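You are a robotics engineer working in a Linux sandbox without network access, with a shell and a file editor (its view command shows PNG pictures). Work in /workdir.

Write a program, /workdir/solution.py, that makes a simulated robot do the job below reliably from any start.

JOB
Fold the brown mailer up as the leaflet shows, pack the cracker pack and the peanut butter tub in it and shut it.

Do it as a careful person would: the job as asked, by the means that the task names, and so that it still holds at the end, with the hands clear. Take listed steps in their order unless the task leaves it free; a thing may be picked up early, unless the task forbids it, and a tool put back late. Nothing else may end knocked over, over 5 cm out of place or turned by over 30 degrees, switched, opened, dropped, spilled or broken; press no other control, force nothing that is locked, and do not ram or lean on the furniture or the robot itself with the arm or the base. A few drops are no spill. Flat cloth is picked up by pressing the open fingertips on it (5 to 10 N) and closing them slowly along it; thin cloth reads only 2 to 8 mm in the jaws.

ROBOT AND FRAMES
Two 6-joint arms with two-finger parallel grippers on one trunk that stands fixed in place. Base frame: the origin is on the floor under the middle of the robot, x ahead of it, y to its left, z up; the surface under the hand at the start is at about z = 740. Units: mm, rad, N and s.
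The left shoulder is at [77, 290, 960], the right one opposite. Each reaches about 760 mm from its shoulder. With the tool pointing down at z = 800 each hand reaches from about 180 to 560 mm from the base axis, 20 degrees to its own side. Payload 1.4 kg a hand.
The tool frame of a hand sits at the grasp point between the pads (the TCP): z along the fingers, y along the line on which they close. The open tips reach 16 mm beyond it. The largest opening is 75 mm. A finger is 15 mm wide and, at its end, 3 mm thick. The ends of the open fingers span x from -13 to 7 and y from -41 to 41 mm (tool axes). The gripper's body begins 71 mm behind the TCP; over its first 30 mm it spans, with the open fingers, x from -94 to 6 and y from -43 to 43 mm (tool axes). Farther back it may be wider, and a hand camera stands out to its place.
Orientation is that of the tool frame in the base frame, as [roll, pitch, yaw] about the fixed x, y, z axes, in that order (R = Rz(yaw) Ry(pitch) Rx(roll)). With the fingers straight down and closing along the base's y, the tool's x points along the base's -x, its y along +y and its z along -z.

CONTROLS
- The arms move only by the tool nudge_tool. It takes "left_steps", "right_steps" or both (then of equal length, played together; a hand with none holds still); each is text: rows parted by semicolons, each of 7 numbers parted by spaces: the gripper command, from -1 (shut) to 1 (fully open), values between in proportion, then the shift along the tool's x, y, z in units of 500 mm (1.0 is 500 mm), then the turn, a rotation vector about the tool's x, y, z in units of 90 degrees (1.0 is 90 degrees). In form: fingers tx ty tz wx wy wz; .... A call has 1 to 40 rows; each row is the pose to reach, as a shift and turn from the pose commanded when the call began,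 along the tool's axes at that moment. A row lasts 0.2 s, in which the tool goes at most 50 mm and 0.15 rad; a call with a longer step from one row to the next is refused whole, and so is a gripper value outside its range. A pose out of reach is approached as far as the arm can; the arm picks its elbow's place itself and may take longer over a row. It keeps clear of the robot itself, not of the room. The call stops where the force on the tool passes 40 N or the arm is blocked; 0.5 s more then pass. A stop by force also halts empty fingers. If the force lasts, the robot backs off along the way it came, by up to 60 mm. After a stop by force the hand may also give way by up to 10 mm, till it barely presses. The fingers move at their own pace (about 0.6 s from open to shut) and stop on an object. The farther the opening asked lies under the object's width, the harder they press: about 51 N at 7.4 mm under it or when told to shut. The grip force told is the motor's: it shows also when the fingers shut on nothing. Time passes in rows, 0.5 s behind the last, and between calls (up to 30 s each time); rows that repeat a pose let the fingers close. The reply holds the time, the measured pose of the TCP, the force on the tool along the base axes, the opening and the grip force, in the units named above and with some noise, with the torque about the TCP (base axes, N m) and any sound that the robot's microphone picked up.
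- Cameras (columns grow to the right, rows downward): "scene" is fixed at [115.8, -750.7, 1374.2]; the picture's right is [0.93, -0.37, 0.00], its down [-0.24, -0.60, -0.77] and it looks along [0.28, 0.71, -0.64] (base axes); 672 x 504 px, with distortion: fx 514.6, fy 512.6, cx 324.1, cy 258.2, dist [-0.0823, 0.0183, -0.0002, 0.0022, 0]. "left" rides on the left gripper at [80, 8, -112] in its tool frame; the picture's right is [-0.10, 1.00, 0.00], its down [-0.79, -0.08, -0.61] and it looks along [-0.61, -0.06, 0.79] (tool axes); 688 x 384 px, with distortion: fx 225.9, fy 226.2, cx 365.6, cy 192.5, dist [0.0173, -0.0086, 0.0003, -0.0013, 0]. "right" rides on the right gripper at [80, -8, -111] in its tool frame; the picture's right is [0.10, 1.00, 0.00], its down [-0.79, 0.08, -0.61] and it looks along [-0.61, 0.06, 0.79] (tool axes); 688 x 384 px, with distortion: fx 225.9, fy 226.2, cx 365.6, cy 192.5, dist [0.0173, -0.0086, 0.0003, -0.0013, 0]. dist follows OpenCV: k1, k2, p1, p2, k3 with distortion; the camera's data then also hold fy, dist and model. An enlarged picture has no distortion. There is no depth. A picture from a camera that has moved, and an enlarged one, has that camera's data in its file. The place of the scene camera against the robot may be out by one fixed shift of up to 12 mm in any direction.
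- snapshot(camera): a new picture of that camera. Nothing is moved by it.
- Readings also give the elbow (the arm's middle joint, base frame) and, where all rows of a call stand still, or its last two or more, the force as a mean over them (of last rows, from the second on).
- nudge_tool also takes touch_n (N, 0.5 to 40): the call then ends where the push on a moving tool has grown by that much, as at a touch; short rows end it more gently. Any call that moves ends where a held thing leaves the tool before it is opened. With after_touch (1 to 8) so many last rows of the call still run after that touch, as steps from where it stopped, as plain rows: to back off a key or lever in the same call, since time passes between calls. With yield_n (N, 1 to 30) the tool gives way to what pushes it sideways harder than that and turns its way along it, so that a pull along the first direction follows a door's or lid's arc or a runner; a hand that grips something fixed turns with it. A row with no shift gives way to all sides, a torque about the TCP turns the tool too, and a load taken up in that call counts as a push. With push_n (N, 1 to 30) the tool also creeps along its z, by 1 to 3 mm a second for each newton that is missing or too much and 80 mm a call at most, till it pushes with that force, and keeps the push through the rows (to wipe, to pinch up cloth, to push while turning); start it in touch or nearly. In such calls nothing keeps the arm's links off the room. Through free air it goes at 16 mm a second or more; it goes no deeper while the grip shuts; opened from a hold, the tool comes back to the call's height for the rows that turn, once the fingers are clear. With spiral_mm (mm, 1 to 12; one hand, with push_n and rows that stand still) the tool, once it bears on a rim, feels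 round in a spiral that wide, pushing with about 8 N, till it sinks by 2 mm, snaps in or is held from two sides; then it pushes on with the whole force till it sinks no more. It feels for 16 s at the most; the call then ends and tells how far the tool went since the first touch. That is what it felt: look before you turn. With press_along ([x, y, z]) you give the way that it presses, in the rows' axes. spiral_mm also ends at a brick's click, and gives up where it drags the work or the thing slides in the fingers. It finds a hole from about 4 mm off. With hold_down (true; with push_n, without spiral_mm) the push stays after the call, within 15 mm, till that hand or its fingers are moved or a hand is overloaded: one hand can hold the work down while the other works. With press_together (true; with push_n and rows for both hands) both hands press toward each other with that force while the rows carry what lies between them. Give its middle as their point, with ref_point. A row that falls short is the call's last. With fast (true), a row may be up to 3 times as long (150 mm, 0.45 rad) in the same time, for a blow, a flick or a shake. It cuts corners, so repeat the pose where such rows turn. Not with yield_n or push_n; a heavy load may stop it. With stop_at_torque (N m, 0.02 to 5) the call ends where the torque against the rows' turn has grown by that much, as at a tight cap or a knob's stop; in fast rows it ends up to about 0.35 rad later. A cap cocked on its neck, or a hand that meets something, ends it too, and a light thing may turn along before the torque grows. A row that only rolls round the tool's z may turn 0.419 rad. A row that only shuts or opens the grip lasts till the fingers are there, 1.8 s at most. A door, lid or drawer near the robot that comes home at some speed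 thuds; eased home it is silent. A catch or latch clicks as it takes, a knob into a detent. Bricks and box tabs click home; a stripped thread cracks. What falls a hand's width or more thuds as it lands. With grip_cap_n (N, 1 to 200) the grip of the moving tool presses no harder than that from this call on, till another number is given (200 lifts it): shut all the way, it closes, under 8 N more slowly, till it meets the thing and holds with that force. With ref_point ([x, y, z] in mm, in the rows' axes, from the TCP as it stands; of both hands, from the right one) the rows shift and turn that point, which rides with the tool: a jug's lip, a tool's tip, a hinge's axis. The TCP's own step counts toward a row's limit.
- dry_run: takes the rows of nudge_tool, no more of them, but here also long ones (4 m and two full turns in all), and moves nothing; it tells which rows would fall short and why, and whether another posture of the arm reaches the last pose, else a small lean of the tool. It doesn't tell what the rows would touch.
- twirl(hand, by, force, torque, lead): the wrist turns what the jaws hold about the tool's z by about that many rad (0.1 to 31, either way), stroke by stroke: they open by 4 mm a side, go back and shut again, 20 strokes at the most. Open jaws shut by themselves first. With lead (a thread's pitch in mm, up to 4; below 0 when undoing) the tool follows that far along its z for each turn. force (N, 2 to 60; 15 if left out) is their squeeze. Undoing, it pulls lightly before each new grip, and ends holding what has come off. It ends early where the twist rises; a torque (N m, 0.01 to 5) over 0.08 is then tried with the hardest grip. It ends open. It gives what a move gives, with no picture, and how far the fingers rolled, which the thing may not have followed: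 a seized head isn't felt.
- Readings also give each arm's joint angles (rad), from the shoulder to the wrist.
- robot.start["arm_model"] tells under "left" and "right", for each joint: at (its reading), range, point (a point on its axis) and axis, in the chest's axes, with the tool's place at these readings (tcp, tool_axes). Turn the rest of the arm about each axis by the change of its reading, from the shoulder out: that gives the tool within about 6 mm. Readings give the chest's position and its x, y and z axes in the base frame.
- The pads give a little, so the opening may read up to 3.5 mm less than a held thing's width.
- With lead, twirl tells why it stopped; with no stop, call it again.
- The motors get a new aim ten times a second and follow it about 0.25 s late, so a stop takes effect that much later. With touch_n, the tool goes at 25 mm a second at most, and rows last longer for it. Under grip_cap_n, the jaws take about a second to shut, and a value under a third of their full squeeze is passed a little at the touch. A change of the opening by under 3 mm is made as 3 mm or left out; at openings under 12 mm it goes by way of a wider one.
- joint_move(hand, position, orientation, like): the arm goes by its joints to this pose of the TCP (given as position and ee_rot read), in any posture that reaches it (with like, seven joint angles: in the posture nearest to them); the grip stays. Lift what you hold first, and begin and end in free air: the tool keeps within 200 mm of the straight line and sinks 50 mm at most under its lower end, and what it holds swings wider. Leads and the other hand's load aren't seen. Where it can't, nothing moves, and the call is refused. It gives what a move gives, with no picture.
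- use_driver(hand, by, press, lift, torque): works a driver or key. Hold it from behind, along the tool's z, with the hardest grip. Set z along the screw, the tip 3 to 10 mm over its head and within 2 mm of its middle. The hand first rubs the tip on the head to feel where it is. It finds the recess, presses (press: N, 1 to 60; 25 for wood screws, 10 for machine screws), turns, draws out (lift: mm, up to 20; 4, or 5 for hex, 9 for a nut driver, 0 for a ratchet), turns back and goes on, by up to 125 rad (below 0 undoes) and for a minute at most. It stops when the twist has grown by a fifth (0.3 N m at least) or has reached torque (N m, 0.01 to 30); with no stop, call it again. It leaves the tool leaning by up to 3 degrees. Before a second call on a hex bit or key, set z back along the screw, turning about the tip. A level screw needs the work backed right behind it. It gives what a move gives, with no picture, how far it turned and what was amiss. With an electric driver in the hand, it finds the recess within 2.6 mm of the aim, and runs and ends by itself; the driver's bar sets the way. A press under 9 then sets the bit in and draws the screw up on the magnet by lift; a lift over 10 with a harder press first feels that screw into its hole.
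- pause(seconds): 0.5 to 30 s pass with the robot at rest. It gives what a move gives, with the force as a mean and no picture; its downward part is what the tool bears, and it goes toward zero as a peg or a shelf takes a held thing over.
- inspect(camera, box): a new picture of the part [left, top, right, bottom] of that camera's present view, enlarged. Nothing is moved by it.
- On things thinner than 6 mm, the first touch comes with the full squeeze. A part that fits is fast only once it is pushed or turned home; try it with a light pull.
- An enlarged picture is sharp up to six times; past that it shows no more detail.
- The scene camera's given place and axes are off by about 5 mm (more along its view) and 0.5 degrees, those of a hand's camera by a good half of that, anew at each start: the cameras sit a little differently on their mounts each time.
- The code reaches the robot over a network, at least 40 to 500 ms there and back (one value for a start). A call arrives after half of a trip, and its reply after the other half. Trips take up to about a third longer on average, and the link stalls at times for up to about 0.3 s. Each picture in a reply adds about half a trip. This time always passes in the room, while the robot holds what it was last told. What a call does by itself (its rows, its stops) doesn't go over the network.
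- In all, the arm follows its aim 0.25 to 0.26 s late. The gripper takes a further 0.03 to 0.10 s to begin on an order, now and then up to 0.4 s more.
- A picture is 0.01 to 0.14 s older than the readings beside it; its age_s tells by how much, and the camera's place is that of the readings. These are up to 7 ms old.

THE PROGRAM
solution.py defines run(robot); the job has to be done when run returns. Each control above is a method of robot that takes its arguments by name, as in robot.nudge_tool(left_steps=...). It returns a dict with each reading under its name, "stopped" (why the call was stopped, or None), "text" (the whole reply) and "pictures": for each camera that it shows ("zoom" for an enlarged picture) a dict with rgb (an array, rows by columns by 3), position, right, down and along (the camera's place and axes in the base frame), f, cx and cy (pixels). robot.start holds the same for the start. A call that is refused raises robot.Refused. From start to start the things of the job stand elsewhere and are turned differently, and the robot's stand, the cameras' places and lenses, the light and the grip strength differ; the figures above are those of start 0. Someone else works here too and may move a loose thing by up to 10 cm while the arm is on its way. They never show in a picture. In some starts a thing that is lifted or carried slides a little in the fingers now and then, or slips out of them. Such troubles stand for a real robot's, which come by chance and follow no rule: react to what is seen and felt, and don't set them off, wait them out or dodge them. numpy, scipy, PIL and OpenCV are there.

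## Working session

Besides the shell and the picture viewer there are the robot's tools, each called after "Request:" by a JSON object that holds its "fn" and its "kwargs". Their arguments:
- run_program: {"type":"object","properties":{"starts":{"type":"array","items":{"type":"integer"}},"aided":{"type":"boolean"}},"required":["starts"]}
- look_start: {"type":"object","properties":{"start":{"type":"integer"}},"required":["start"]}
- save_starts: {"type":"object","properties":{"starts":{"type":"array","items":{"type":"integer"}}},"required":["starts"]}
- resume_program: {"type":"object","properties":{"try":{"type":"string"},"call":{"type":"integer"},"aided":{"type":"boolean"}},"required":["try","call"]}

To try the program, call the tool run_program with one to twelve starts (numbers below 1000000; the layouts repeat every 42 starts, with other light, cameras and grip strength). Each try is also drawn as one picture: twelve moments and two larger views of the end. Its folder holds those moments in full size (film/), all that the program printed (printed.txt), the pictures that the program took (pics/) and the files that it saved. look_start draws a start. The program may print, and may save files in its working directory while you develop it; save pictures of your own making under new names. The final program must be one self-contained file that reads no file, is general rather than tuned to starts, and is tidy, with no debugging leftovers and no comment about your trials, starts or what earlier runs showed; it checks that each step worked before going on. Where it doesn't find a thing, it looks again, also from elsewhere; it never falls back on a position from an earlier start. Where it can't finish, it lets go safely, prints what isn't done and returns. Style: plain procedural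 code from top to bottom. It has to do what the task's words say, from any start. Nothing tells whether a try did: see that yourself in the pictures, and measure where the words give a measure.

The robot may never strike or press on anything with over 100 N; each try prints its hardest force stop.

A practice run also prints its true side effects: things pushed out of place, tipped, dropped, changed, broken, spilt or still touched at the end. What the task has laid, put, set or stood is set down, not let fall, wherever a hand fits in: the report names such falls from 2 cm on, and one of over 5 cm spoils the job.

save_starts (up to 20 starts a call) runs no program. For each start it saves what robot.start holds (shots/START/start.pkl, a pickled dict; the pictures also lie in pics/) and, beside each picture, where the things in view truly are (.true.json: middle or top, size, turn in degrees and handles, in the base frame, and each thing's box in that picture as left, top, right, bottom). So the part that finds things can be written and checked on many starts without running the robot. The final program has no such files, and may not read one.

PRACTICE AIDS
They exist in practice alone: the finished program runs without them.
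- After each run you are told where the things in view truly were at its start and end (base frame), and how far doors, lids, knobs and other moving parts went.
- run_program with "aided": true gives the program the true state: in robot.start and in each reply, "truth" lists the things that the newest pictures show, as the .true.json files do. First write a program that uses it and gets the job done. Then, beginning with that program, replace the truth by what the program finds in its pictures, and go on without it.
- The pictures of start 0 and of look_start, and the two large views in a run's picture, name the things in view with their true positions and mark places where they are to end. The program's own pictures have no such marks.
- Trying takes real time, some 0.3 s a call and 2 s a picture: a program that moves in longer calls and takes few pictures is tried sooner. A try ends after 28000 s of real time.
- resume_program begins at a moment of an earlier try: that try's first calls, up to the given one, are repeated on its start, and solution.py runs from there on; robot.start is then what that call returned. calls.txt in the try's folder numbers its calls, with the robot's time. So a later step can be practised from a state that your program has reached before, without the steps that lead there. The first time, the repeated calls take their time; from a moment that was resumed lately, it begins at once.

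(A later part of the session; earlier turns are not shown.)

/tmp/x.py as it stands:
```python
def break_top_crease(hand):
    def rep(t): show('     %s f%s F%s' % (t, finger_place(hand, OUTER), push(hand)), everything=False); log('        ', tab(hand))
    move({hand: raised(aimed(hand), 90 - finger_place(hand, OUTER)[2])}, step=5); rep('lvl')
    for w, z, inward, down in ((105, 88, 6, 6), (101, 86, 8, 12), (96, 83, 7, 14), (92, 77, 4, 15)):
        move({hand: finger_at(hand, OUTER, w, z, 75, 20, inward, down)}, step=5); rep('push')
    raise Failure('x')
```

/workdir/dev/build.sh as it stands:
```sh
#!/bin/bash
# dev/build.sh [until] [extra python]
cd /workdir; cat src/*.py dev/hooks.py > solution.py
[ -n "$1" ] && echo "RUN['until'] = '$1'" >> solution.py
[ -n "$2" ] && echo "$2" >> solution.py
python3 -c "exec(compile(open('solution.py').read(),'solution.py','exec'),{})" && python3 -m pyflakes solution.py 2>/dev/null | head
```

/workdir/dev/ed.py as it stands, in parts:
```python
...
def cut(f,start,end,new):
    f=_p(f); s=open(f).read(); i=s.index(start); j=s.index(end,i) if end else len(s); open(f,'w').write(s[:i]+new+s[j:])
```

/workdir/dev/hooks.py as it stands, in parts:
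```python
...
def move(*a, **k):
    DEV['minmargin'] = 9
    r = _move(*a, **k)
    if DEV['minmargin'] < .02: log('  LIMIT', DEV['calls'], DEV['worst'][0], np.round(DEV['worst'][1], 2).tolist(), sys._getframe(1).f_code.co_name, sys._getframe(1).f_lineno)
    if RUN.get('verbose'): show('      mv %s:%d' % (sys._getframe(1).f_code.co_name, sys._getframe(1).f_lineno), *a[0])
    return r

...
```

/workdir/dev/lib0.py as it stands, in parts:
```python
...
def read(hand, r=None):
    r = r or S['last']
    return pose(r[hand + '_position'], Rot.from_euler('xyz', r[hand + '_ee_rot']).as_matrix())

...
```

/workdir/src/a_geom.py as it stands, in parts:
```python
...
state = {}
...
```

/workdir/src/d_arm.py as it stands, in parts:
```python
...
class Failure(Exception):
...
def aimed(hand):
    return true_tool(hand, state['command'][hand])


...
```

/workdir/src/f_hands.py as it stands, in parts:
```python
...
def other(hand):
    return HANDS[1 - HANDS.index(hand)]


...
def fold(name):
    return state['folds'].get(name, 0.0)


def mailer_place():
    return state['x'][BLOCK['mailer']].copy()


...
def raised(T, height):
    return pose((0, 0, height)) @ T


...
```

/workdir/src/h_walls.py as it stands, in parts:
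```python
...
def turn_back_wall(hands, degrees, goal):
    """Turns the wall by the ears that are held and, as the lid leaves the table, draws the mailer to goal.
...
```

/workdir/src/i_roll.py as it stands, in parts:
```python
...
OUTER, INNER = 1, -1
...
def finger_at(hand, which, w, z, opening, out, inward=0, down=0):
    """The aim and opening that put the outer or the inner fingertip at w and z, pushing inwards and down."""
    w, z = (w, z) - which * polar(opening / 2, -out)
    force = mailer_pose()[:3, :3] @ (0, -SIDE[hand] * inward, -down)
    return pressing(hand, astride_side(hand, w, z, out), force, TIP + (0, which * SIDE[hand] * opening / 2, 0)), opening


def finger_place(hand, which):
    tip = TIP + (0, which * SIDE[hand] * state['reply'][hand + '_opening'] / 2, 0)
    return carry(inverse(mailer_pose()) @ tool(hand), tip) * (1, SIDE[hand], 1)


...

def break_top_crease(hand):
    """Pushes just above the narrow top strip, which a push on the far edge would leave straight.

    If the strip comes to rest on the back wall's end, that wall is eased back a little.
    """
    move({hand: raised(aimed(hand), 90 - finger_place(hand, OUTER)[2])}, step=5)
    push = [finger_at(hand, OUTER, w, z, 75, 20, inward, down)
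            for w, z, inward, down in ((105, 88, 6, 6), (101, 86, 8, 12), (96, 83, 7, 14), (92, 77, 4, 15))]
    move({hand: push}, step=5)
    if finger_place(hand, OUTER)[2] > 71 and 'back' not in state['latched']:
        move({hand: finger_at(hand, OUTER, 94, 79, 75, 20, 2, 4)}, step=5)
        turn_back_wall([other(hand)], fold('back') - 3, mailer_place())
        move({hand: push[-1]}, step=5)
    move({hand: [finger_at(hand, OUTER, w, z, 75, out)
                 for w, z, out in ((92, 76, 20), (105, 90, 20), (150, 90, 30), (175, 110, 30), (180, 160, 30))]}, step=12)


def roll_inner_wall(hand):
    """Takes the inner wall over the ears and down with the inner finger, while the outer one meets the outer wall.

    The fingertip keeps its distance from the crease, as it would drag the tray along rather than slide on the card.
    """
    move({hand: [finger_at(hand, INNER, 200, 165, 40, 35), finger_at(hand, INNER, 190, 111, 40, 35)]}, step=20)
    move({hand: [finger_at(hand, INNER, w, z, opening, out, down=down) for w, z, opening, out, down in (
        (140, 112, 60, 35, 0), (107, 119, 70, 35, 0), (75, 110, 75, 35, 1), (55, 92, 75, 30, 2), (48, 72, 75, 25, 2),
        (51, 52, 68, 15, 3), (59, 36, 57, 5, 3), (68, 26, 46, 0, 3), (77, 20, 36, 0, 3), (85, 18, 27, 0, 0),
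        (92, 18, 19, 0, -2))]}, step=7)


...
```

```bash
cd /workdir; grep -B2 -A8 'STOP' runs/090_start47/log.txt runs/090_start54/log.txt | cut -d- -f2- | cut -c1-200 | sed 's/  */ /g'; grep -A14 '^#49 ' runs/090_start47/texts.txt | cut -c1-400
```

```text
 look c42 lr ok [0.6] 0s err [-13.5 -4. -0.5] 
== square_blank t=65 c42 box [374 5 2] 
runs/090_start47/log.txt: STOP 49 prise<prise_up in row 4 (left hand): the force on the tool passed its limit at 40 N (th
 prise left left back ear c54 box [369 -3 2] lbe=20
 look c59 lr ok [0.6] 1s err [-13.9 -3.8 -1. ] lbe=20(20)
 push_over left c67 box [369 -3 2] lbe=93
 look c71 lr ok [0.62] 1s err [-14.1 -4.1 -1.1] lbe=94(93)
== fold_back_ear left t=125 c71 box [369 -3 2] lbe=93
 prise right right back ear c80 box [368 -1 1] rbe=20
 look c83 lr ok [0.63] 1s err [-14.3 -4.3 -0.4] rbe=20(20)
 push_over right c91 box [368 -1 1] rbe=94
-
 break_top_crease right c223 box [396 7 -3] lbe=94 rt=53 ri=3
 look c224 r ok [0.72] 1s err [-16.1 -4.6 -0.6] lbe=89(94)!! ro=51(89)!!
runs/090_start47/log.txt: STOP 226 roll_inner_wall<roll_side in row 37 (right hand): the held thing left the tool; the commanded pose
 roll_inner_wall right c227 box [397 8 -3] rt=75 ri=96
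runs/090_start47/log.txt: STOP 229 set_grip<seat_tabs in row 4 (right hand): the held thing left the tool; the commanded pose 
runs/090_start47/log.txt: STOP 232 set_grip<seat_tabs in row 5 (right hand): the held thing left the tool; the commanded pose 
 SOUND 238 heard: click, click
 seat_tabs right -> True c238 box [397 9 -3] rt=80 ri=100
 leave_side_wall right c241 box [397 9 -3] F=88
== roll_side right t=502 c241 box [397 9 -3] F=88 B=88 lfe=92 lbe=95 rfe=90 rbe=90 ro=90 rt=80 ri=99
 look c244 r ok [0.65] 1s err [-13.9 -5.2 -1.1] lbe=90(95) lfe=88(92)
 hold_side_wall right c248 box [397 9 -3] 
 leave_back_ears l c251 box [397 9 -3] 
 look c254 l ok [0.76] 1s err [-13.7 -4.7 -0.8] 
-
 break_top_crease left c262 box [396 9 -2] lo=49 lt=53
 look c263 l ok [0.79] 1s err [-14.9 -3.6 -1.7] 
runs/090_start47/log.txt: STOP 265 roll_inner_wall<roll_side in row 37 (left hand): the held thing left the tool; the commanded pose 
 roll_inner_wall left c266 box [397 8 -3] lfe=90 lbe=90 lo=89 lt=78 li=92
runs/090_start47/log.txt: STOP 269 set_grip<seat_tabs in row 5 (left hand): the held thing left the tool; the commanded pose i
 SOUND 273 heard: click, click
 seat_tabs left -> True c273 box [397 8 -3] lt=80 li=100
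 leave_side_wall left c276 box [397 8 -3] 
== roll_side left t=582 c276 box [397 8 -3] F=89 B=88 lfe=90 lbe=90 lo=90 lt=80 li=99 rfe=90 rbe=90 ro=90 rt=81 ri=100
== leave_side_wall right t=588 c279 box [397 9 -3] F=89 B=88 lfe=90 lbe=90 lo=90 lt=80 li=99 rfe=90 rbe=90 ro=90 rt=81 ri=99
 look c284 lr ok [0.74] 1s err [-13.7 -4.7 -0.9] 
== measure t=591 c284 box [397 9 -3] F=89 B=88 lfe=90 lbe=90 lo=90 lt=80 li=99 rfe=90 rbe=90 ro=90 rt=81 ri=99
== press_top left t=606 c290 box [397 9 -3] F=89 B=88 lfe=90 lbe=90 lo=90 lt=87 li=92 rfe=90 rbe=90 ro=90 rt=81 ri=99
-
== fold_back_ear right t=248 c108 box [373 -4 -2] lbe=93 rbe=94
== make_room_in_front t=248 c108 box [373 -4 -2] lbe=93 rbe=94
runs/090_start54/log.txt: STOP 115 prise<prise_up in row 5 (right hand): the force on the tool passed its limit at 40 N (t
 prise right front c119 box [375 -4 -2] F=18
 look c124 lr ok [0.67] 1s err [-4.2 7.6 0.2] F=18(18)
 prise right front c133 box [374 -5 -2] F=29
 look c136 lr ok [0.67] 1s err [-3.5 8.4 -0.1] F=29(29)
 push_over right c145 box [376 -5 -2] F=94 lfe=-42 rfe=-42
 look c149 lr ok [0.71] 2s err [-4.2 8. 0.5] F=95(94) lfe=-42(-42) rfe=-43(-42)
== fold_front_wall t=352 c149 box [376 -5 -2] F=94 lfe=-42 lbe=93 rfe=-42 rbe=94
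 hold_front_wall right c153 box [380 -9 -6] F=83
-
 break_top_crease right c206 box [376 2 -5] lbe=94 rbe=91 rt=54 ri=3
 look c207 r ok [0.74] 1s err [-4.8 5.9 0. ] ro=51(90)!!
runs/090_start54/log.txt: STOP 209 roll_inner_wall<roll_side in row 37 (right hand): the held thing left the tool; the commanded pose
 SOUND 210 heard: click, click
 roll_inner_wall right c210 box [379 2 -4] rbe=90 rt=80 ri=99
 seat_tabs right -> True c215 box [379 3 -5] rt=82
 leave_side_wall right c218 box [379 3 -5] 
== roll_side right t=527 c218 box [379 3 -5] F=89 B=88 lfe=92 lbe=94 rfe=90 rbe=90 ro=90 rt=82 ri=98
 look c221 r ok [0.69] 1s err [-3.3 5.9 0.8] 
 hold_side_wall right c225 box [379 3 -5] 
 leave_back_ears l c228 box [379 3 -5] 
-
 break_top_crease left c239 box [379 3 -5] lo=50 lt=53
 look c240 l ok [0.81] 1s err [-3.9 7.6 0.8] 
runs/090_start54/log.txt: STOP 242 roll_inner_wall<roll_side in row 37 (left hand): the held thing left the tool; the commanded pose 
 roll_inner_wall left c243 box [380 1 -5] lfe=90 lbe=90 lo=90 lt=79 li=100
 SOUND 246 heard: click, click
 seat_tabs left -> True c248 box [380 1 -5] lt=81
 leave_side_wall left c251 box [380 1 -5] li=98
== roll_side left t=608 c251 box [380 1 -5] F=89 B=88 lfe=90 lbe=90 lo=90 lt=81 li=98 rfe=90 rbe=90 ro=90 rt=82 ri=98
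== leave_side_wall right t=615 c254 box [380 1 -5] F=89 B=88 lfe=90 lbe=90 lo=90 lt=81 li=98 rfe=90 rbe=90 ro=90 rt=82 ri=97
 look c259 lr ok [0.76] 1s err [-3.6 8.6 0.5] 
== measure t=620 c259 box [380 1 -5] F=89 B=88 lfe=90 lbe=90 lo=90 lt=81 li=98 rfe=90 rbe=90 ro=90 rt=82 ri=97
#49 nudge_tool prise<prise_up
time: 76.6
left_position: [453.7, 140.6, 761.9]
left_ee_rot: [-3.075, 0.4, -3.115]
left_wrist_force: [-1.0, 1.0, 1.2]
left_wrist_torque: [0.01, -0.03, 0.08]
left_opening: 60.6
left_grip_force: 0.0
left_joint angles: [0.384, 0.661, 0.0, 1.88, 0.206, 1.665, 0.379]
left_elbow: [228.9, 231.9, 1167.9]
right_position: [342.3, -148.3, 891.1]
right_ee_rot: [2.976, 0.414, -2.569]
right_wrist_force: [0.8, 1.2, 0.4]
right_wrist_torque: [0.01, -0.01, 0.0]
right_opening: 0.0
```

```bash
cd /workdir; cp -r src dev/old/src_ctx12; cat > /tmp/e.py <<'EOF'
exec(open('/workdir/dev/ed.py').read())
cut('i_roll','def break_top_crease','def roll_inner_wall','''def break_top_crease(hand):
    """Pushes just above the narrow top strip, which a push on the far edge would leave straight.

    If the strip comes to rest on the back wall's end, that wall is eased back a little; if the finger slides down, it starts higher.
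    """
    push = [finger_at(hand, OUTER, w, z, 75, 20, inward, down)
            for w, z, inward, down in ((105, 89, 6, 4), (101, 87, 8, 9), (96, 83, 7, 14), (92, 77, 4, 15))]
    for attempt in range(3):
        move({hand: raised(aimed(hand), 90 + 3 * attempt - finger_place(hand, OUTER)[2])}, step=5)
        move({hand: [raised(T, 3 * attempt * share) for (T, _), share in zip(push, (1, 1, 0.5, 0))]}, step=2.5)
        _, w, z = finger_place(hand, OUTER)
        if z > 71 and w < 92 and 'back' not in state['latched']:
            move({hand: finger_at(hand, OUTER, 94, 79, 75, 20, 2, 4)}, step=5)
            turn_back_wall([other(hand)], fold('back') - 3, mailer_place())
            move({hand: push[-1]}, step=5)
        if finger_place(hand, OUTER)[1] < 92:
            move({hand: [finger_at(hand, OUTER, w, z, 75, out)
                         for w, z, out in ((92, 76, 20), (105, 90, 20), (150, 90, 30), (175, 110, 30), (180, 160, 30))]}, step=12)
            return
        move({hand: [finger_at(hand, OUTER, w, z, 75, 20) for w, z in ((118, 78), (116, 98), (103, 98))]}, step=6)
    raise Failure('the top of the %s wall could not be bent' % hand)


''')
EOF
python3 /tmp/e.py; cat dev/ed.py; ls runs | tail -40 | tr '\n' ' '
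```

```text
def _p(f): return '/workdir/'+f if '/' in f else '/workdir/src/'+f+'.py'
def sub(f,a,b,n=1):
    f=_p(f); s=open(f).read(); assert a in s,(f,a); open(f,'w').write(s.replace(a,b) if n==0 else s.replace(a,b,n))
def cut(f,start,end,new):
    f=_p(f); s=open(f).read(); i=s.index(start); j=s.index(end,i) if end else len(s); open(f,'w').write(s[:i]+new+s[j:])
082_start12 082_start18 082_start19 082_start2 082_start3 082_start4 082_start5 082_start7 082_start8 083_start4 084_start4 085_start0 085_start10 085_start13 085_start14 085_start15 085_start16 085_start17 085_start19 085_start2 085_start4 085_start8 085_start9 086_start4 087_start4 088_start4 089_start4 090_start43 090_start45 090_start46 090_start47 090_start48 090_start49 090_start50 090_start53 090_start54 090_start56 090_start59 090_start60 091_start53 
```

```bash
cd /workdir; python3 dev/rolls.py 085 x 2>&1 | grep -A1 ' [rl] c' | paste - - | awk '{print $1,$2,$12,$13,$14,$15, $0}' | sed -E 's/ [0-9]+ +[rl] c.*outer finger//' | cut -c1-140; dev/build.sh "roll_side r"
```

```text
0 r 90/90 top 90/100/19 [-5 [[13.9, 105.1, 93.5], [-7.2, 80.2, 66.0], [5.1, 114.5, 18.8]]
0 l 90/90 top 89/98/16 [0 [[13.7, 101.5, 94.1], [-6.8, 83.0, 62.3], [7.0, 110.2, 17.9]]
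10 r 93/92 top 90/99/11 [-6 [[13.4, 101.8, 93.9], [-0.2, 83.4, 69.4], [9.6, 110.4, 19.5]]
10 l 91/90 top 89/98/17 [ [[13.6, 102.0, 93.9], [-6.5, 80.2, 63.9], [6.8, 108.9, 18.8]]
13 r 91/90 top 90/100/20 [-6 [[14.7, 102.4, 94.7], [-7.2, 81.1, 64.0], [7.5, 108.8, 18.5]]
13 l 91/92 top 88/98/12 [0 [[12.8, 99.3, 95.6], [-4.3, 81.4, 65.5], [7.9, 108.3, 19.1]]
14 r 90/91 top 90/100/16 [-7 [[14.2, 101.7, 93.7], [-8.8, 78.9, 63.9], [12.1, 112.5, 22.3]]
14 l 90/90 top 89/98/14 [0 [[14.1, 99.2, 94.1], [-4.9, 81.3, 63.8], [7.9, 109.2, 21.1]]
15 r 92/91 top 90/99/15 [-6 [[13.6, 100.8, 94.1], [-4.3, 81.1, 67.1], [28.8, 110.8, 33.4]]
15 l 90/90 top 89/98/15 [0 [[13.8, 100.5, 91.9], [-3.5, 82.1, 62.4], [7.8, 108.7, 20.9]]
16 r 90/91 top 90/100/16 [-5 [[13.8, 103.0, 94.1], [-7.7, 79.3, 65.1], [12.1, 112.2, 22.2]]
16 l 92/91 top 90/99/18 [ [[14.4, 103.6, 94.1], [-8.0, 80.0, 63.4], [8.5, 110.1, 19.3]]
19 r 90/90 top 90/99/20 [-6 [[14.2, 102.5, 93.9], [-8.2, 81.0, 62.5], [13.7, 113.1, 23.6]]
19 l 91/91 top 90/99/14 [1 [[14.2, 100.7, 93.8], [-4.2, 79.0, 66.0], [7.5, 106.9, 20.1]]
2 r 90/90 top 90/100/15 [-7 [[13.6, 102.0, 94.1], [-6.0, 79.9, 65.2], [11.5, 113.2, 21.6]]
2 l 90/90 top 89/98/12 [ [[14.7, 98.9, 94.0], [-0.7, 82.3, 66.1], [7.0, 109.2, 19.1]]
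4 r 90/91 top 90/99/13 [-7 [[13.9, 102.0, 94.7], [-4.7, 80.5, 66.3], [24.6, 110.6, 31.8]]
8 r 90/91 top 90/99/11 [-7 [[13.8, 100.2, 93.9], [-3.0, 81.0, 66.4], [23.6, 110.4, 32.4]]
8 l 91/91 top 89/98/9 [ [[14.7, 99.5, 93.1], [0.4, 83.0, 65.3], [9.3, 105.4, 22.0]]
9 r 90/90 top 90/100/13 [-4 [[13.3, 100.1, 95.4], [-3.9, 79.3, 65.9], [7.3, 105.4, 20.7]]
9 l 92/92 top 90/99/20 [-1 [[13.1, 102.2, 94.3], [-8.8, 79.6, 62.6], [7.2, 109.6, 18.8]]
```

Request:
{"fn": "resume_program", "kwargs": {"try": "090_start53", "call": 194, "aided": true}}

```text
start 53: the program ran to its end; ended at 472 s after 28 calls; force stops 0; side effects: none; picture: runs/092_start53/film.png
truly, at the start (base frame, mm): brown mailer middle [426.0, 3.0, 741.0], turned -57.0 degrees; cracker pack middle [443.0, -452.0, 749.0], turned -103.0 degrees; brown mailer inside top [429.0, 6.0, 743.0], turned -57.0 degrees; peanut butter tub middle [451.0, 248.0, 752.0], turned -118.0 degrees; orange t-shirt middle [365.0, -778.0, 768.0], its own corners (two of the hem, then the upper outer ends) [[367.0, -734.0, 742.0], [355.0, -804.0, 741.0], [431.0, -755.0, 751.0], [395.0, -704.0, 741.0]], the middle of its top edge [399.0, -722.0, 754.0], 19% lying open; brown mailer left inner wall middle [308.0, 187.0, 741.0], turned to 0.0 degrees (shut 90.0, open 0.0); brown mailer left wall top middle [328.0, 155.0, 741.0], turned to 0.0 degrees (shut 90.0, open 0.0); brown mailer left back ear middle [436.0, 171.0, 741.0], turned to 0.0 degrees (shut 90.0, open 0.0); brown mailer left outer wall middle [348.0, 124.0, 741.0], turned to 0.0 degrees (shut 90.0, open 0.0); brown mailer left lid wing middle [528.0, 216.0, 741.0], turned to 0.0 degrees (shut 90.0, open 0.0); brown mailer right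 front ear middle [415.0, -164.0, 741.0], turned to -0.0 degrees (shut 90.0, open 0.0)
truly, at the end (base frame, mm): brown mailer middle [389.0, -2.0, 741.0], turned -94.0 degrees; cracker pack middle [443.0, -452.0, 749.0], turned -103.0 degrees; brown mailer inside top [393.0, -2.0, 743.0], turned -94.0 degrees; peanut butter tub middle [436.0, 370.0, 752.0], turned -118.0 degrees; brown mailer left inner wall middle [403.0, 216.0, 742.0], turned to -0.1 degrees (shut 90.0, open 0.0); brown mailer right lid wing middle [457.0, -129.0, 876.0], turned to 0.1 degrees (shut 90.0, open 0.0); brown mailer left wall top middle [400.0, 179.0, 742.0], turned to 0.1 degrees (shut 90.0, open 0.0); brown mailer right wall top middle [383.0, -107.0, 811.0], turned to 80.2 degrees (shut 90.0, open 0.0); brown mailer left lid wing middle [472.0, 117.0, 876.0], turned to 0.3 degrees (shut 90.0, open 0.0); brown mailer left front ear middle [358.0, 106.0, 776.0], turned to 89.1 degrees (shut 90.0, open 0.0); brown mailer right front ear middle [345.0, -104.0, 776.0], turned to 89.6 degrees (shut 90.0, open 0.0); brown mailer right outer wall middle [383.0, -110.0, 776.0], turned to 89.7 degrees (shut 90.0, open 0.0); brown mailer left outer wall middle [398.0, 141.0, 742.0], turned to 0.4 degrees (shut 90.0, open 0.0); brown mailer right inner wall middle [383.0, -103.0, 778.0], turned to 99.2 degrees (shut 90.0, open 0.0); brown mailer right back ear middle [421.0, -109.0, 776.0], turned to 89.6 degrees (shut 90.0, open 0.0); brown mailer left back ear middle [434.0, 99.0, 776.0], turned to 94.3 degrees (shut 90.0, open 0.0)
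truly, parts that move: brown mailer left inner wall turns from 90 (shut) to 0 (open) degrees: 0 at the start, -0.1 to 0 on the way, -0.1 at the end; brown mailer left wall top turns from 90 (shut) to 0 (open) degrees: 0 at the start, 0 to 0.1 on the way, 0.1 at the end; brown mailer left back ear turns from 90 (shut) to 0 (open) degrees: 0 at the start, 0 to 95 on the way, 94.3 at the end; brown mailer left outer wall turns from 90 (shut) to 0 (open) degrees: 0 at the start, 0 to 3.6 on the way, 0.4 at the end; brown mailer left lid wing turns from 90 (shut) to 0 (open) degrees: 0 at the start, 0 to 0.3 on the way, 0.3 at the end; brown mailer right front ear turns from 90 (shut) to 0 (open) degrees: -0 at the start, -0 to 91.6 on the way, 89.6 at the end; brown mailer left front ear turns from 90 (shut) to 0 (open) degrees: 89.1 at the start, 89.1 to 89.1 on the way, 89.1 at the end; brown mailer back wall turns from 90 (shut) to 0 (open) degrees: 85.7 at the start, 85.7 to 86.7 on the way, 86.7 at the end
Not done: stopped after roll_side right
```

```bash
cd /workdir; dev/build.sh
```

```text
(no output)
```

Request:
{"fn": "run_program", "kwargs": {"starts": [42,44,51,52,55,57,58,61,85,88,95,96], "aided": true}}

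```text
start 42: the program ran to its end; ended at 848 s after 421 calls; force stops 0; side effects: none; picture: runs/093_start42/film.png
truly, at the start (base frame, mm): brown mailer middle [274.0, -44.0, 741.0], turned -91.0 degrees; cracker pack middle [374.0, -379.0, 749.0], turned 118.0 degrees; brown mailer inside top [278.0, -44.0, 743.0], turned -91.0 degrees; peanut butter tub middle [359.0, 306.0, 752.0], turned -111.0 degrees; brown mailer right back ear middle [371.0, -181.0, 741.0], turned to 0.0 degrees (shut 90.0, open 0.0); brown mailer left outer wall middle [277.0, 99.0, 741.0], turned to 0.0 degrees (shut 90.0, open 0.0); brown mailer left wall top middle [278.0, 137.0, 741.0], turned to 0.0 degrees (shut 90.0, open 0.0); brown mailer left back ear middle [376.0, 89.0, 741.0], turned to 0.0 degrees (shut 90.0, open 0.0); brown mailer left inner wall middle [278.0, 175.0, 741.0], turned to 0.0 degrees (shut 90.0, open 0.0); brown mailer right outer wall middle [271.0, -187.0, 741.0], turned to 0.0 degrees (shut 90.0, open 0.0); brown mailer right wall top middle [270.0, -224.0, 741.0], turned to 0.0 degrees (shut 90.0, open 0.0); brown mailer right inner wall middle [270.0, -262.0, 741.0], turned to 0.0 degrees (shut 90.0, open 0.0); brown mailer right lid wing middle [473.0, -171.0, 741.0], turned to 0.0 degrees (shut 90.0, open 0.0); brown mailer back wall middle [375.0, -46.0, 741.0], turned to -0.0 degrees (shut 90.0, open 0.0); brown mailer left front ear middle [177.0, 93.0, 741.0], turned to -0.0 degrees (shut 90.0, open 0.0); brown mailer left lid wing middle [478.0, 75.0, 741.0], turned to 0.0 degrees (shut 90.0, open 0.0)
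truly, at the end (base frame, mm): brown mailer middle [385.0, -5.0, 741.0], turned -95.0 degrees; brown mailer right wall top middle [377.0, -110.0, 810.0], turned to 90.8 degrees (shut 90.0, open 0.0); brown mailer left wall top middle [394.0, 100.0, 811.0], turned to 87.9 degrees (shut 90.0, open 0.0); brown mailer right outer wall middle [376.0, -113.0, 776.0], turned to 89.6 degrees (shut 90.0, open 0.0); brown mailer right inner wall middle [377.0, -106.0, 776.0], turned to 88.6 degrees (shut 90.0, open 0.0); brown mailer left outer wall middle [394.0, 103.0, 776.0], turned to 89.6 degrees (shut 90.0, open 0.0); brown mailer left inner wall middle [393.0, 96.0, 777.0], turned to 91.5 degrees (shut 90.0, open 0.0); brown mailer left lid wing middle [393.0, 92.0, 782.0], turned to 89.2 degrees (shut 90.0, open 0.0); brown mailer lid middle [385.0, -5.0, 808.0], turned to 90.9 degrees (shut 90.0, open 0.0); brown mailer front wall middle [318.0, 0.0, 776.0], turned to 89.2 degrees (shut 90.0, open 0.0); brown mailer tuck flap middle [321.0, 0.0, 775.0], turned to 88.7 degrees (shut 90.0, open 0.0); brown mailer back wall middle [451.0, -10.0, 776.0], turned to 91.1 degrees (shut 90.0, open 0.0); orange t-shirt middle [315.0, -728.0, 768.0], its own corners (two of the hem, then the upper outer ends) [[317.0, -684.0, 742.0], [305.0, -754.0, 741.0], [381.0, -705.0, 751.0], [345.0, -654.0, 741.0]], the middle of its top edge [349.0, -672.0, 754.0], 19% lying open
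truly, parts that move: brown mailer right back ear turns from 90 (shut) to 0 (open) degrees: 0 at the start, 0 to 142.4 on the way, 89.6 at the end; brown mailer left outer wall turns from 90 (shut) to 0 (open) degrees: 0 at the start, 0 to 90.4 on the way, 89.6 at the end; brown mailer left wall top turns from 90 (shut) to 0 (open) degrees: 0 at the start, 0 to 98.6 on the way, 87.9 at the end; brown mailer left back ear turns from 90 (shut) to 0 (open) degrees: 0 at the start, 0 to 136.2 on the way, 89.6 at the end; brown mailer left inner wall turns from 90 (shut) to 0 (open) degrees: 0 at the start, -0.1 to 107 on the way, 91.5 at the end; brown mailer right outer wall turns from 90 (shut) to 0 (open) degrees: 0 at the start, 0 to 90.4 on the way, 89.6 at the end; brown mailer right wall top turns from 90 (shut) to 0 (open) degrees: 0 at the start, 0 to 98.4 on the way, 90.8 at the end; brown mailer right inner wall turns from 90 (shut) to 0 (open) degrees: 0 at the start, -0.1 to 99 on the way, 88.6 at the end
The mailer is folded, packed and shut.

start 44: the program ran to its end; ended at 926 s after 437 calls; force stops 0; side effects: none; picture: runs/093_start44/film.png
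truly, at the start (base frame, mm): brown mailer middle [322.0, 39.0, 741.0], turned -108.0 degrees; cracker pack middle [401.0, -286.0, 749.0], turned 57.0 degrees; brown mailer inside top [326.0, 37.0, 743.0], turned -108.0 degrees; peanut butter tub middle [427.0, 340.0, 752.0], turned -65.0 degrees; brown mailer right outer wall middle [279.0, -98.0, 741.0], turned to 0.0 degrees (shut 90.0, open 0.0); brown mailer right back ear middle [376.0, -120.0, 741.0], turned to 0.0 degrees (shut 90.0, open 0.0); brown mailer left outer wall middle [365.0, 175.0, 741.0], turned to 0.0 degrees (shut 90.0, open 0.0); brown mailer left front ear middle [268.0, 197.0, 741.0], turned to -0.0 degrees (shut 90.0, open 0.0); brown mailer right wall top middle [267.0, -134.0, 741.0], turned to 0.0 degrees (shut 90.0, open 0.0); brown mailer front wall middle [226.0, 69.0, 741.0], turned to 0.0 degrees (shut 90.0, open 0.0); brown mailer left wall top middle [377.0, 211.0, 741.0], turned to 0.0 degrees (shut 90.0, open 0.0); brown mailer right inner wall middle [256.0, -169.0, 741.0], turned to 0.0 degrees (shut 90.0, open 0.0); brown mailer back wall middle [418.0, 8.0, 741.0], turned to -0.0 degrees (shut 90.0, open 0.0); brown mailer left inner wall middle [388.0, 247.0, 741.0], turned to 0.0 degrees (shut 90.0, open 0.0); brown mailer right front ear middle [186.0, -60.0, 741.0], turned to -0.0 degrees (shut 90.0, open 0.0); brown mailer left back ear middle [458.0, 137.0, 741.0], turned to 0.0 degrees (shut 90.0, open 0.0)
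truly, at the end (base frame, mm): brown mailer middle [382.0, 15.0, 741.0], turned -92.0 degrees; brown mailer left wall top middle [385.0, 120.0, 811.0], turned to 88.1 degrees (shut 90.0, open 0.0); brown mailer right wall top middle [379.0, -90.0, 811.0], turned to 87.0 degrees (shut 90.0, open 0.0); brown mailer left outer wall middle [385.0, 123.0, 776.0], turned to 89.6 degrees (shut 90.0, open 0.0); brown mailer left inner wall middle [385.0, 116.0, 777.0], turned to 91.3 degrees (shut 90.0, open 0.0); brown mailer left lid wing middle [385.0, 110.0, 782.0], turned to 94.2 degrees (shut 90.0, open 0.0); brown mailer right outer wall middle [379.0, -94.0, 776.0], turned to 89.6 degrees (shut 90.0, open 0.0); brown mailer right inner wall middle [379.0, -86.0, 777.0], turned to 92.4 degrees (shut 90.0, open 0.0); brown mailer lid middle [382.0, 15.0, 808.0], turned to 90.9 degrees (shut 90.0, open 0.0); brown mailer front wall middle [315.0, 17.0, 776.0], turned to 89.2 degrees (shut 90.0, open 0.0); brown mailer tuck flap middle [318.0, 17.0, 775.0], turned to 88.7 degrees (shut 90.0, open 0.0); brown mailer back wall middle [448.0, 13.0, 776.0], turned to 91.1 degrees (shut 90.0, open 0.0); orange t-shirt middle [365.0, -678.0, 768.0], its own corners (two of the hem, then the upper outer ends) [[367.0, -634.0, 742.0], [355.0, -704.0, 741.0], [431.0, -655.0, 751.0], [395.0, -604.0, 741.0]], the middle of its top edge [399.0, -622.0, 754.0], 19% lying open
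truly, parts that move: brown mailer right outer wall turns from 90 (shut) to 0 (open) degrees: 0 at the start, 0 to 90.4 on the way, 89.6 at the end; brown mailer right back ear turns from 90 (shut) to 0 (open) degrees: 0 at the start, 0 to 136.3 on the way, 89.6 at the end; brown mailer left outer wall turns from 90 (shut) to 0 (open) degrees: 0 at the start, 0 to 90.4 on the way, 89.6 at the end; brown mailer left front ear turns from 90 (shut) to 0 (open) degrees: -0 at the start, -41.4 to 161 on the way, 89.6 at the end; brown mailer right wall top turns from 90 (shut) to 0 (open) degrees: 0 at the start, 0 to 98.9 on the way, 87 at the end; brown mailer front wall turns from 90 (shut) to 0 (open) degrees: 0 at the start, 0 to 149.4 on the way, 89.2 at the end; brown mailer left wall top turns from 90 (shut) to 0 (open) degrees: 0 at the start, 0 to 98.7 on the way, 88.1 at the end; brown mailer right inner wall turns from 90 (shut) to 0 (open) degrees: 0 at the start, -0.1 to 109.3 on the way, 92.4 at the end
The mailer is folded, packed and shut.

start 51: the program ran to its end; ended at 872 s after 406 calls; force stops 0; side effects: none; picture: runs/093_start51/film.png
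truly, at the start (base frame, mm): brown mailer middle [321.0, -8.0, 741.0], turned -66.0 degrees; cracker pack middle [422.0, -429.0, 749.0], turned 114.0 degrees; brown mailer inside top [324.0, -7.0, 743.0], turned -66.0 degrees; peanut butter tub middle [402.0, 274.0, 752.0], turned -84.0 degrees; brown mailer left outer wall middle [262.0, 122.0, 741.0], turned to 0.0 degrees (shut 90.0, open 0.0); brown mailer left wall top middle [246.0, 156.0, 741.0], turned to 0.0 degrees (shut 90.0, open 0.0); brown mailer left front ear middle [174.0, 73.0, 741.0], turned to -0.0 degrees (shut 90.0, open 0.0); brown mailer left back ear middle [356.0, 156.0, 741.0], turned to 0.0 degrees (shut 90.0, open 0.0); brown mailer left inner wall middle [231.0, 190.0, 741.0], turned to 0.0 degrees (shut 90.0, open 0.0); brown mailer front wall middle [229.0, -50.0, 741.0], turned to 0.0 degrees (shut 90.0, open 0.0); orange t-shirt middle [365.0, -728.0, 768.0], its own corners (two of the hem, then the upper outer ends) [[367.0, -684.0, 742.0], [355.0, -754.0, 741.0], [431.0, -705.0, 751.0], [395.0, -654.0, 741.0]], the middle of its top edge [399.0, -672.0, 754.0], 19% lying open; brown mailer back wall middle [413.0, 33.0, 741.0], turned to -0.0 degrees (shut 90.0, open 0.0); brown mailer left lid wing middle [454.0, 187.0, 741.0], turned to 0.0 degrees (shut 90.0, open 0.0); brown mailer lid middle [503.0, 74.0, 741.0], turned to 0.0 degrees (shut 90.0, open 0.0); brown mailer right outer wall middle [380.0, -139.0, 741.0], turned to 0.0 degrees (shut 90.0, open 0.0); brown mailer right front ear middle [286.0, -173.0, 741.0], turned to -0.0 degrees (shut 90.0, open 0.0)
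truly, at the end (base frame, mm): brown mailer middle [381.0, 10.0, 741.0], turned -91.0 degrees; brown mailer left wall top middle [383.0, 115.0, 811.0], turned to 86.9 degrees (shut 90.0, open 0.0); brown mailer right wall top middle [379.0, -95.0, 811.0], turned to 88.8 degrees (shut 90.0, open 0.0); brown mailer left outer wall middle [383.0, 119.0, 776.0], turned to 89.6 degrees (shut 90.0, open 0.0); brown mailer left inner wall middle [383.0, 111.0, 777.0], turned to 92.5 degrees (shut 90.0, open 0.0); brown mailer left lid wing middle [383.0, 107.0, 782.0], turned to 90.1 degrees (shut 90.0, open 0.0); brown mailer right outer wall middle [379.0, -98.0, 776.0], turned to 89.6 degrees (shut 90.0, open 0.0); brown mailer right inner wall middle [379.0, -91.0, 777.0], turned to 90.6 degrees (shut 90.0, open 0.0); brown mailer lid middle [381.0, 10.0, 808.0], turned to 90.9 degrees (shut 90.0, open 0.0); brown mailer front wall middle [314.0, 11.0, 776.0], turned to 89.2 degrees (shut 90.0, open 0.0); brown mailer tuck flap middle [317.0, 11.0, 775.0], turned to 88.7 degrees (shut 90.0, open 0.0); brown mailer back wall middle [447.0, 9.0, 776.0], turned to 91.1 degrees (shut 90.0, open 0.0); orange t-shirt middle [365.0, -728.0, 768.0], its own corners (two of the hem, then the upper outer ends) [[367.0, -684.0, 742.0], [355.0, -754.0, 741.0], [431.0, -705.0, 751.0], [395.0, -654.0, 741.0]], the middle of its top edge [399.0, -672.0, 754.0], 19% lying open
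truly, parts that move: brown mailer left outer wall turns from 90 (shut) to 0 (open) degrees: 0 at the start, 0 to 90.4 on the way, 89.6 at the end; brown mailer left wall top turns from 90 (shut) to 0 (open) degrees: 0 at the start, 0 to 98.7 on the way, 86.9 at the end; brown mailer left front ear turns from 90 (shut) to 0 (open) degrees: -0 at the start, -41.6 to 162.5 on the way, 89.6 at the end; brown mailer left back ear turns from 90 (shut) to 0 (open) degrees: 0 at the start, -0.1 to 144.2 on the way, 89.6 at the end; brown mailer left inner wall turns from 90 (shut) to 0 (open) degrees: 0 at the start, -0.1 to 109.4 on the way, 92.5 at the end; brown mailer front wall turns from 90 (shut) to 0 (open) degrees: 0 at the start, 0 to 149.5 on the way, 89.2 at the end; brown mailer back wall turns from 90 (shut) to 0 (open) degrees: -0 at the start, -0.1 to 91.1 on the way, 91.1 at the end; brown mailer left lid wing turns from 90 (shut) to 0 (open) degrees: 0 at the start, 0 to 162.9 on the way, 90.1 at the end
The mailer is folded, packed and shut.

start 52: the program ran to its end; ended at 936 s after 428 calls; force stops 1, the hardest at 40 N; side effects: none; picture: runs/093_start52/film.png
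truly, at the start (base frame, mm): brown mailer middle [309.0, -25.0, 741.0], turned -58.0 degrees; cracker pack middle [426.0, -326.0, 749.0], turned 179.0 degrees; brown mailer inside top [312.0, -23.0, 743.0], turned -58.0 degrees; peanut butter tub middle [395.0, 332.0, 752.0], turned -105.0 degrees; brown mailer right outer wall middle [384.0, -146.0, 741.0], turned to 0.0 degrees (shut 90.0, open 0.0); brown mailer left back ear middle [322.0, 142.0, 741.0], turned to 0.0 degrees (shut 90.0, open 0.0); brown mailer right wall top middle [404.0, -178.0, 741.0], turned to 0.0 degrees (shut 90.0, open 0.0); brown mailer right front ear middle [295.0, -192.0, 741.0], turned to -0.0 degrees (shut 90.0, open 0.0); brown mailer right inner wall middle [424.0, -210.0, 741.0], turned to 0.0 degrees (shut 90.0, open 0.0); brown mailer left outer wall middle [233.0, 97.0, 741.0], turned to 0.0 degrees (shut 90.0, open 0.0); brown mailer left wall top middle [213.0, 129.0, 741.0], turned to 0.0 degrees (shut 90.0, open 0.0); brown mailer back wall middle [395.0, 29.0, 741.0], turned to -0.0 degrees (shut 90.0, open 0.0); brown mailer left inner wall middle [194.0, 160.0, 741.0], turned to 0.0 degrees (shut 90.0, open 0.0); brown mailer left lid wing middle [415.0, 186.0, 741.0], turned to 0.0 degrees (shut 90.0, open 0.0); brown mailer right back ear middle [465.0, -87.0, 741.0], turned to 0.0 degrees (shut 90.0, open 0.0); brown mailer front wall middle [223.0, -78.0, 741.0], turned to 0.0 degrees (shut 90.0, open 0.0)
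truly, at the end (base frame, mm): brown mailer left wall top middle [390.0, 125.0, 811.0], turned to 88.6 degrees (shut 90.0, open 0.0); brown mailer right wall top middle [378.0, -85.0, 810.0], turned to 90.6 degrees (shut 90.0, open 0.0); brown mailer left outer wall middle [391.0, 128.0, 776.0], turned to 89.6 degrees (shut 90.0, open 0.0); brown mailer left inner wall middle [390.0, 121.0, 777.0], turned to 90.8 degrees (shut 90.0, open 0.0); brown mailer left lid wing middle [390.0, 116.0, 782.0], turned to 90.8 degrees (shut 90.0, open 0.0); brown mailer right outer wall middle [378.0, -89.0, 776.0], turned to 89.6 degrees (shut 90.0, open 0.0); brown mailer right inner wall middle [378.0, -81.0, 776.0], turned to 88.8 degrees (shut 90.0, open 0.0); brown mailer front wall middle [317.0, 24.0, 776.0], turned to 89.2 degrees (shut 90.0, open 0.0); brown mailer lid middle [385.0, 20.0, 808.0], turned to 90.9 degrees (shut 90.0, open 0.0); brown mailer tuck flap middle [320.0, 24.0, 775.0], turned to 88.7 degrees (shut 90.0, open 0.0); brown mailer back wall middle [450.0, 16.0, 776.0], turned to 91.1 degrees (shut 90.0, open 0.0); orange t-shirt middle [315.0, -728.0, 768.0], its own corners (two of the hem, then the upper outer ends) [[317.0, -684.0, 742.0], [305.0, -754.0, 741.0], [381.0, -705.0, 751.0], [345.0, -654.0, 741.0]], the middle of its top edge [349.0, -672.0, 754.0], 19% lying open
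truly, parts that move: brown mailer right outer wall turns from 90 (shut) to 0 (open) degrees: 0 at the start, 0 to 90.4 on the way, 89.6 at the end; brown mailer left back ear turns from 90 (shut) to 0 (open) degrees: 0 at the start, 0 to 136.1 on the way, 89.6 at the end; brown mailer right wall top turns from 90 (shut) to 0 (open) degrees: 0 at the start, 0 to 98.6 on the way, 90.6 at the end; brown mailer right front ear turns from 90 (shut) to 0 (open) degrees: -0 at the start, -41.7 to 162 on the way, 89.6 at the end; brown mailer right inner wall turns from 90 (shut) to 0 (open) degrees: 0 at the start, -0.1 to 104.8 on the way, 88.8 at the end; brown mailer left outer wall turns from 90 (shut) to 0 (open) degrees: 0 at the start, 0 to 90.4 on the way, 89.6 at the end; brown mailer left wall top turns from 90 (shut) to 0 (open) degrees: 0 at the start, 0 to 98.6 on the way, 88.6 at the end; brown mailer back wall turns from 90 (shut) to 0 (open) degrees: -0 at the start, -0.1 to 91.1 on the way, 91.1 at the end
The mailer is folded, packed and shut.

start 55: the program ran to its end; ended at 832 s after 411 calls; force stops 0; side effects: none; picture: runs/093_start55/film.png
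truly, at the start (base frame, mm): brown mailer middle [415.0, 16.0, 741.0], turned -72.0 degrees; cracker pack middle [529.0, -336.0, 749.0], turned 128.0 degrees; brown mailer inside top [419.0, 18.0, 743.0], turned -72.0 degrees; peanut butter tub middle [468.0, 410.0, 752.0], turned -61.0 degrees; brown mailer left front ear middle [279.0, 115.0, 741.0], turned to -0.0 degrees (shut 90.0, open 0.0); brown mailer left wall top middle [360.0, 189.0, 741.0], turned to 0.0 degrees (shut 90.0, open 0.0); brown mailer left outer wall middle [372.0, 153.0, 741.0], turned to 0.0 degrees (shut 90.0, open 0.0); brown mailer left inner wall middle [349.0, 224.0, 741.0], turned to 0.0 degrees (shut 90.0, open 0.0); brown mailer front wall middle [319.0, -14.0, 741.0], turned to 0.0 degrees (shut 90.0, open 0.0); brown mailer left back ear middle [469.0, 175.0, 741.0], turned to 0.0 degrees (shut 90.0, open 0.0); orange t-shirt middle [415.0, -628.0, 768.0], its own corners (two of the hem, then the upper outer ends) [[417.0, -584.0, 742.0], [405.0, -654.0, 741.0], [481.0, -605.0, 751.0], [445.0, -554.0, 741.0]], the middle of its top edge [449.0, -572.0, 754.0], 19% lying open; brown mailer back wall middle [511.0, 47.0, 741.0], turned to -0.0 degrees (shut 90.0, open 0.0); brown mailer left lid wing middle [570.0, 195.0, 741.0], turned to 0.0 degrees (shut 90.0, open 0.0); brown mailer right front ear middle [361.0, -143.0, 741.0], turned to -0.0 degrees (shut 90.0, open 0.0); brown mailer right outer wall middle [458.0, -120.0, 741.0], turned to 0.0 degrees (shut 90.0, open 0.0); brown mailer lid middle [606.0, 77.0, 741.0], turned to 0.0 degrees (shut 90.0, open 0.0)
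truly, at the end (base frame, mm): brown mailer left wall top middle [400.0, 136.0, 811.0], turned to 87.3 degrees (shut 90.0, open 0.0); brown mailer left outer wall middle [400.0, 140.0, 776.0], turned to 89.6 degrees (shut 90.0, open 0.0); brown mailer left inner wall middle [400.0, 133.0, 777.0], turned to 92.1 degrees (shut 90.0, open 0.0); brown mailer left lid wing middle [400.0, 125.0, 783.0], turned to 96.0 degrees (shut 90.0, open 0.0); brown mailer right wall top middle [406.0, -74.0, 811.0], turned to 84.4 degrees (shut 90.0, open 0.0); brown mailer right outer wall middle [406.0, -77.0, 776.0], turned to 89.6 degrees (shut 90.0, open 0.0); brown mailer right inner wall middle [406.0, -70.0, 777.0], turned to 95.0 degrees (shut 90.0, open 0.0); brown mailer lid middle [404.0, 31.0, 808.0], turned to 90.9 degrees (shut 90.0, open 0.0); brown mailer front wall middle [336.0, 29.0, 776.0], turned to 89.5 degrees (shut 90.0, open 0.0); brown mailer tuck flap middle [339.0, 29.0, 775.0], turned to 88.7 degrees (shut 90.0, open 0.0); orange t-shirt middle [415.0, -628.0, 768.0], its own corners (two of the hem, then the upper outer ends) [[417.0, -584.0, 742.0], [405.0, -654.0, 741.0], [481.0, -605.0, 751.0], [445.0, -554.0, 741.0]], the middle of its top edge [449.0, -572.0, 754.0], 19% lying open; brown mailer back wall middle [469.0, 33.0, 776.0], turned to 90.8 degrees (shut 90.0, open 0.0)
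truly, parts that move: brown mailer left front ear turns from 90 (shut) to 0 (open) degrees: -0 at the start, -41.4 to 165.1 on the way, 89.6 at the end; brown mailer left wall top turns from 90 (shut) to 0 (open) degrees: 0 at the start, 0 to 98.4 on the way, 87.3 at the end; brown mailer left outer wall turns from 90 (shut) to 0 (open) degrees: 0 at the start, 0 to 90.4 on the way, 89.6 at the end; brown mailer left inner wall turns from 90 (shut) to 0 (open) degrees: 0 at the start, -0.1 to 110.1 on the way, 92.1 at the end; brown mailer front wall turns from 90 (shut) to 0 (open) degrees: 0 at the start, 0 to 149.9 on the way, 89.5 at the end; brown mailer left back ear turns from 90 (shut) to 0 (open) degrees: 0 at the start, 0 to 153 on the way, 89.6 at the end; brown mailer back wall turns from 90 (shut) to 0 (open) degrees: -0 at the start, -0.1 to 91.1 on the way, 90.8 at the end; brown mailer left lid wing turns from 90 (shut) to 0 (open) degrees: 0 at the start, 0 to 167.3 on the way, 96 at the end
The mailer is folded, packed and shut.

start 57: the program ran to its end; ended at 829 s after 406 calls; force stops 1, the hardest at 40 N; side effects: none; picture: runs/093_start57/film.png
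truly, at the start (base frame, mm): brown mailer middle [282.0, 111.0, 741.0], turned -89.0 degrees; cracker pack middle [382.0, -316.0, 749.0], turned -173.0 degrees; brown mailer inside top [286.0, 111.0, 743.0], turned -89.0 degrees; peanut butter tub middle [363.0, 412.0, 752.0], turned -65.0 degrees; orange t-shirt middle [315.0, -628.0, 768.0], its own corners (two of the hem, then the upper outer ends) [[317.0, -584.0, 742.0], [305.0, -654.0, 741.0], [381.0, -605.0, 751.0], [345.0, -554.0, 741.0]], the middle of its top edge [349.0, -572.0, 754.0], 19% lying open; brown mailer left inner wall middle [277.0, 329.0, 741.0], turned to 0.0 degrees (shut 90.0, open 0.0); brown mailer left wall top middle [278.0, 292.0, 741.0], turned to 0.0 degrees (shut 90.0, open 0.0); brown mailer left outer wall middle [279.0, 254.0, 741.0], turned to 0.0 degrees (shut 90.0, open 0.0); brown mailer left front ear middle [179.0, 244.0, 741.0], turned to -0.0 degrees (shut 90.0, open 0.0); brown mailer right inner wall middle [286.0, -107.0, 741.0], turned to 0.0 degrees (shut 90.0, open 0.0); brown mailer left back ear middle [379.0, 248.0, 741.0], turned to 0.0 degrees (shut 90.0, open 0.0); brown mailer right wall top middle [286.0, -70.0, 741.0], turned to 0.0 degrees (shut 90.0, open 0.0); brown mailer right outer wall middle [285.0, -32.0, 741.0], turned to 0.0 degrees (shut 90.0, open 0.0)
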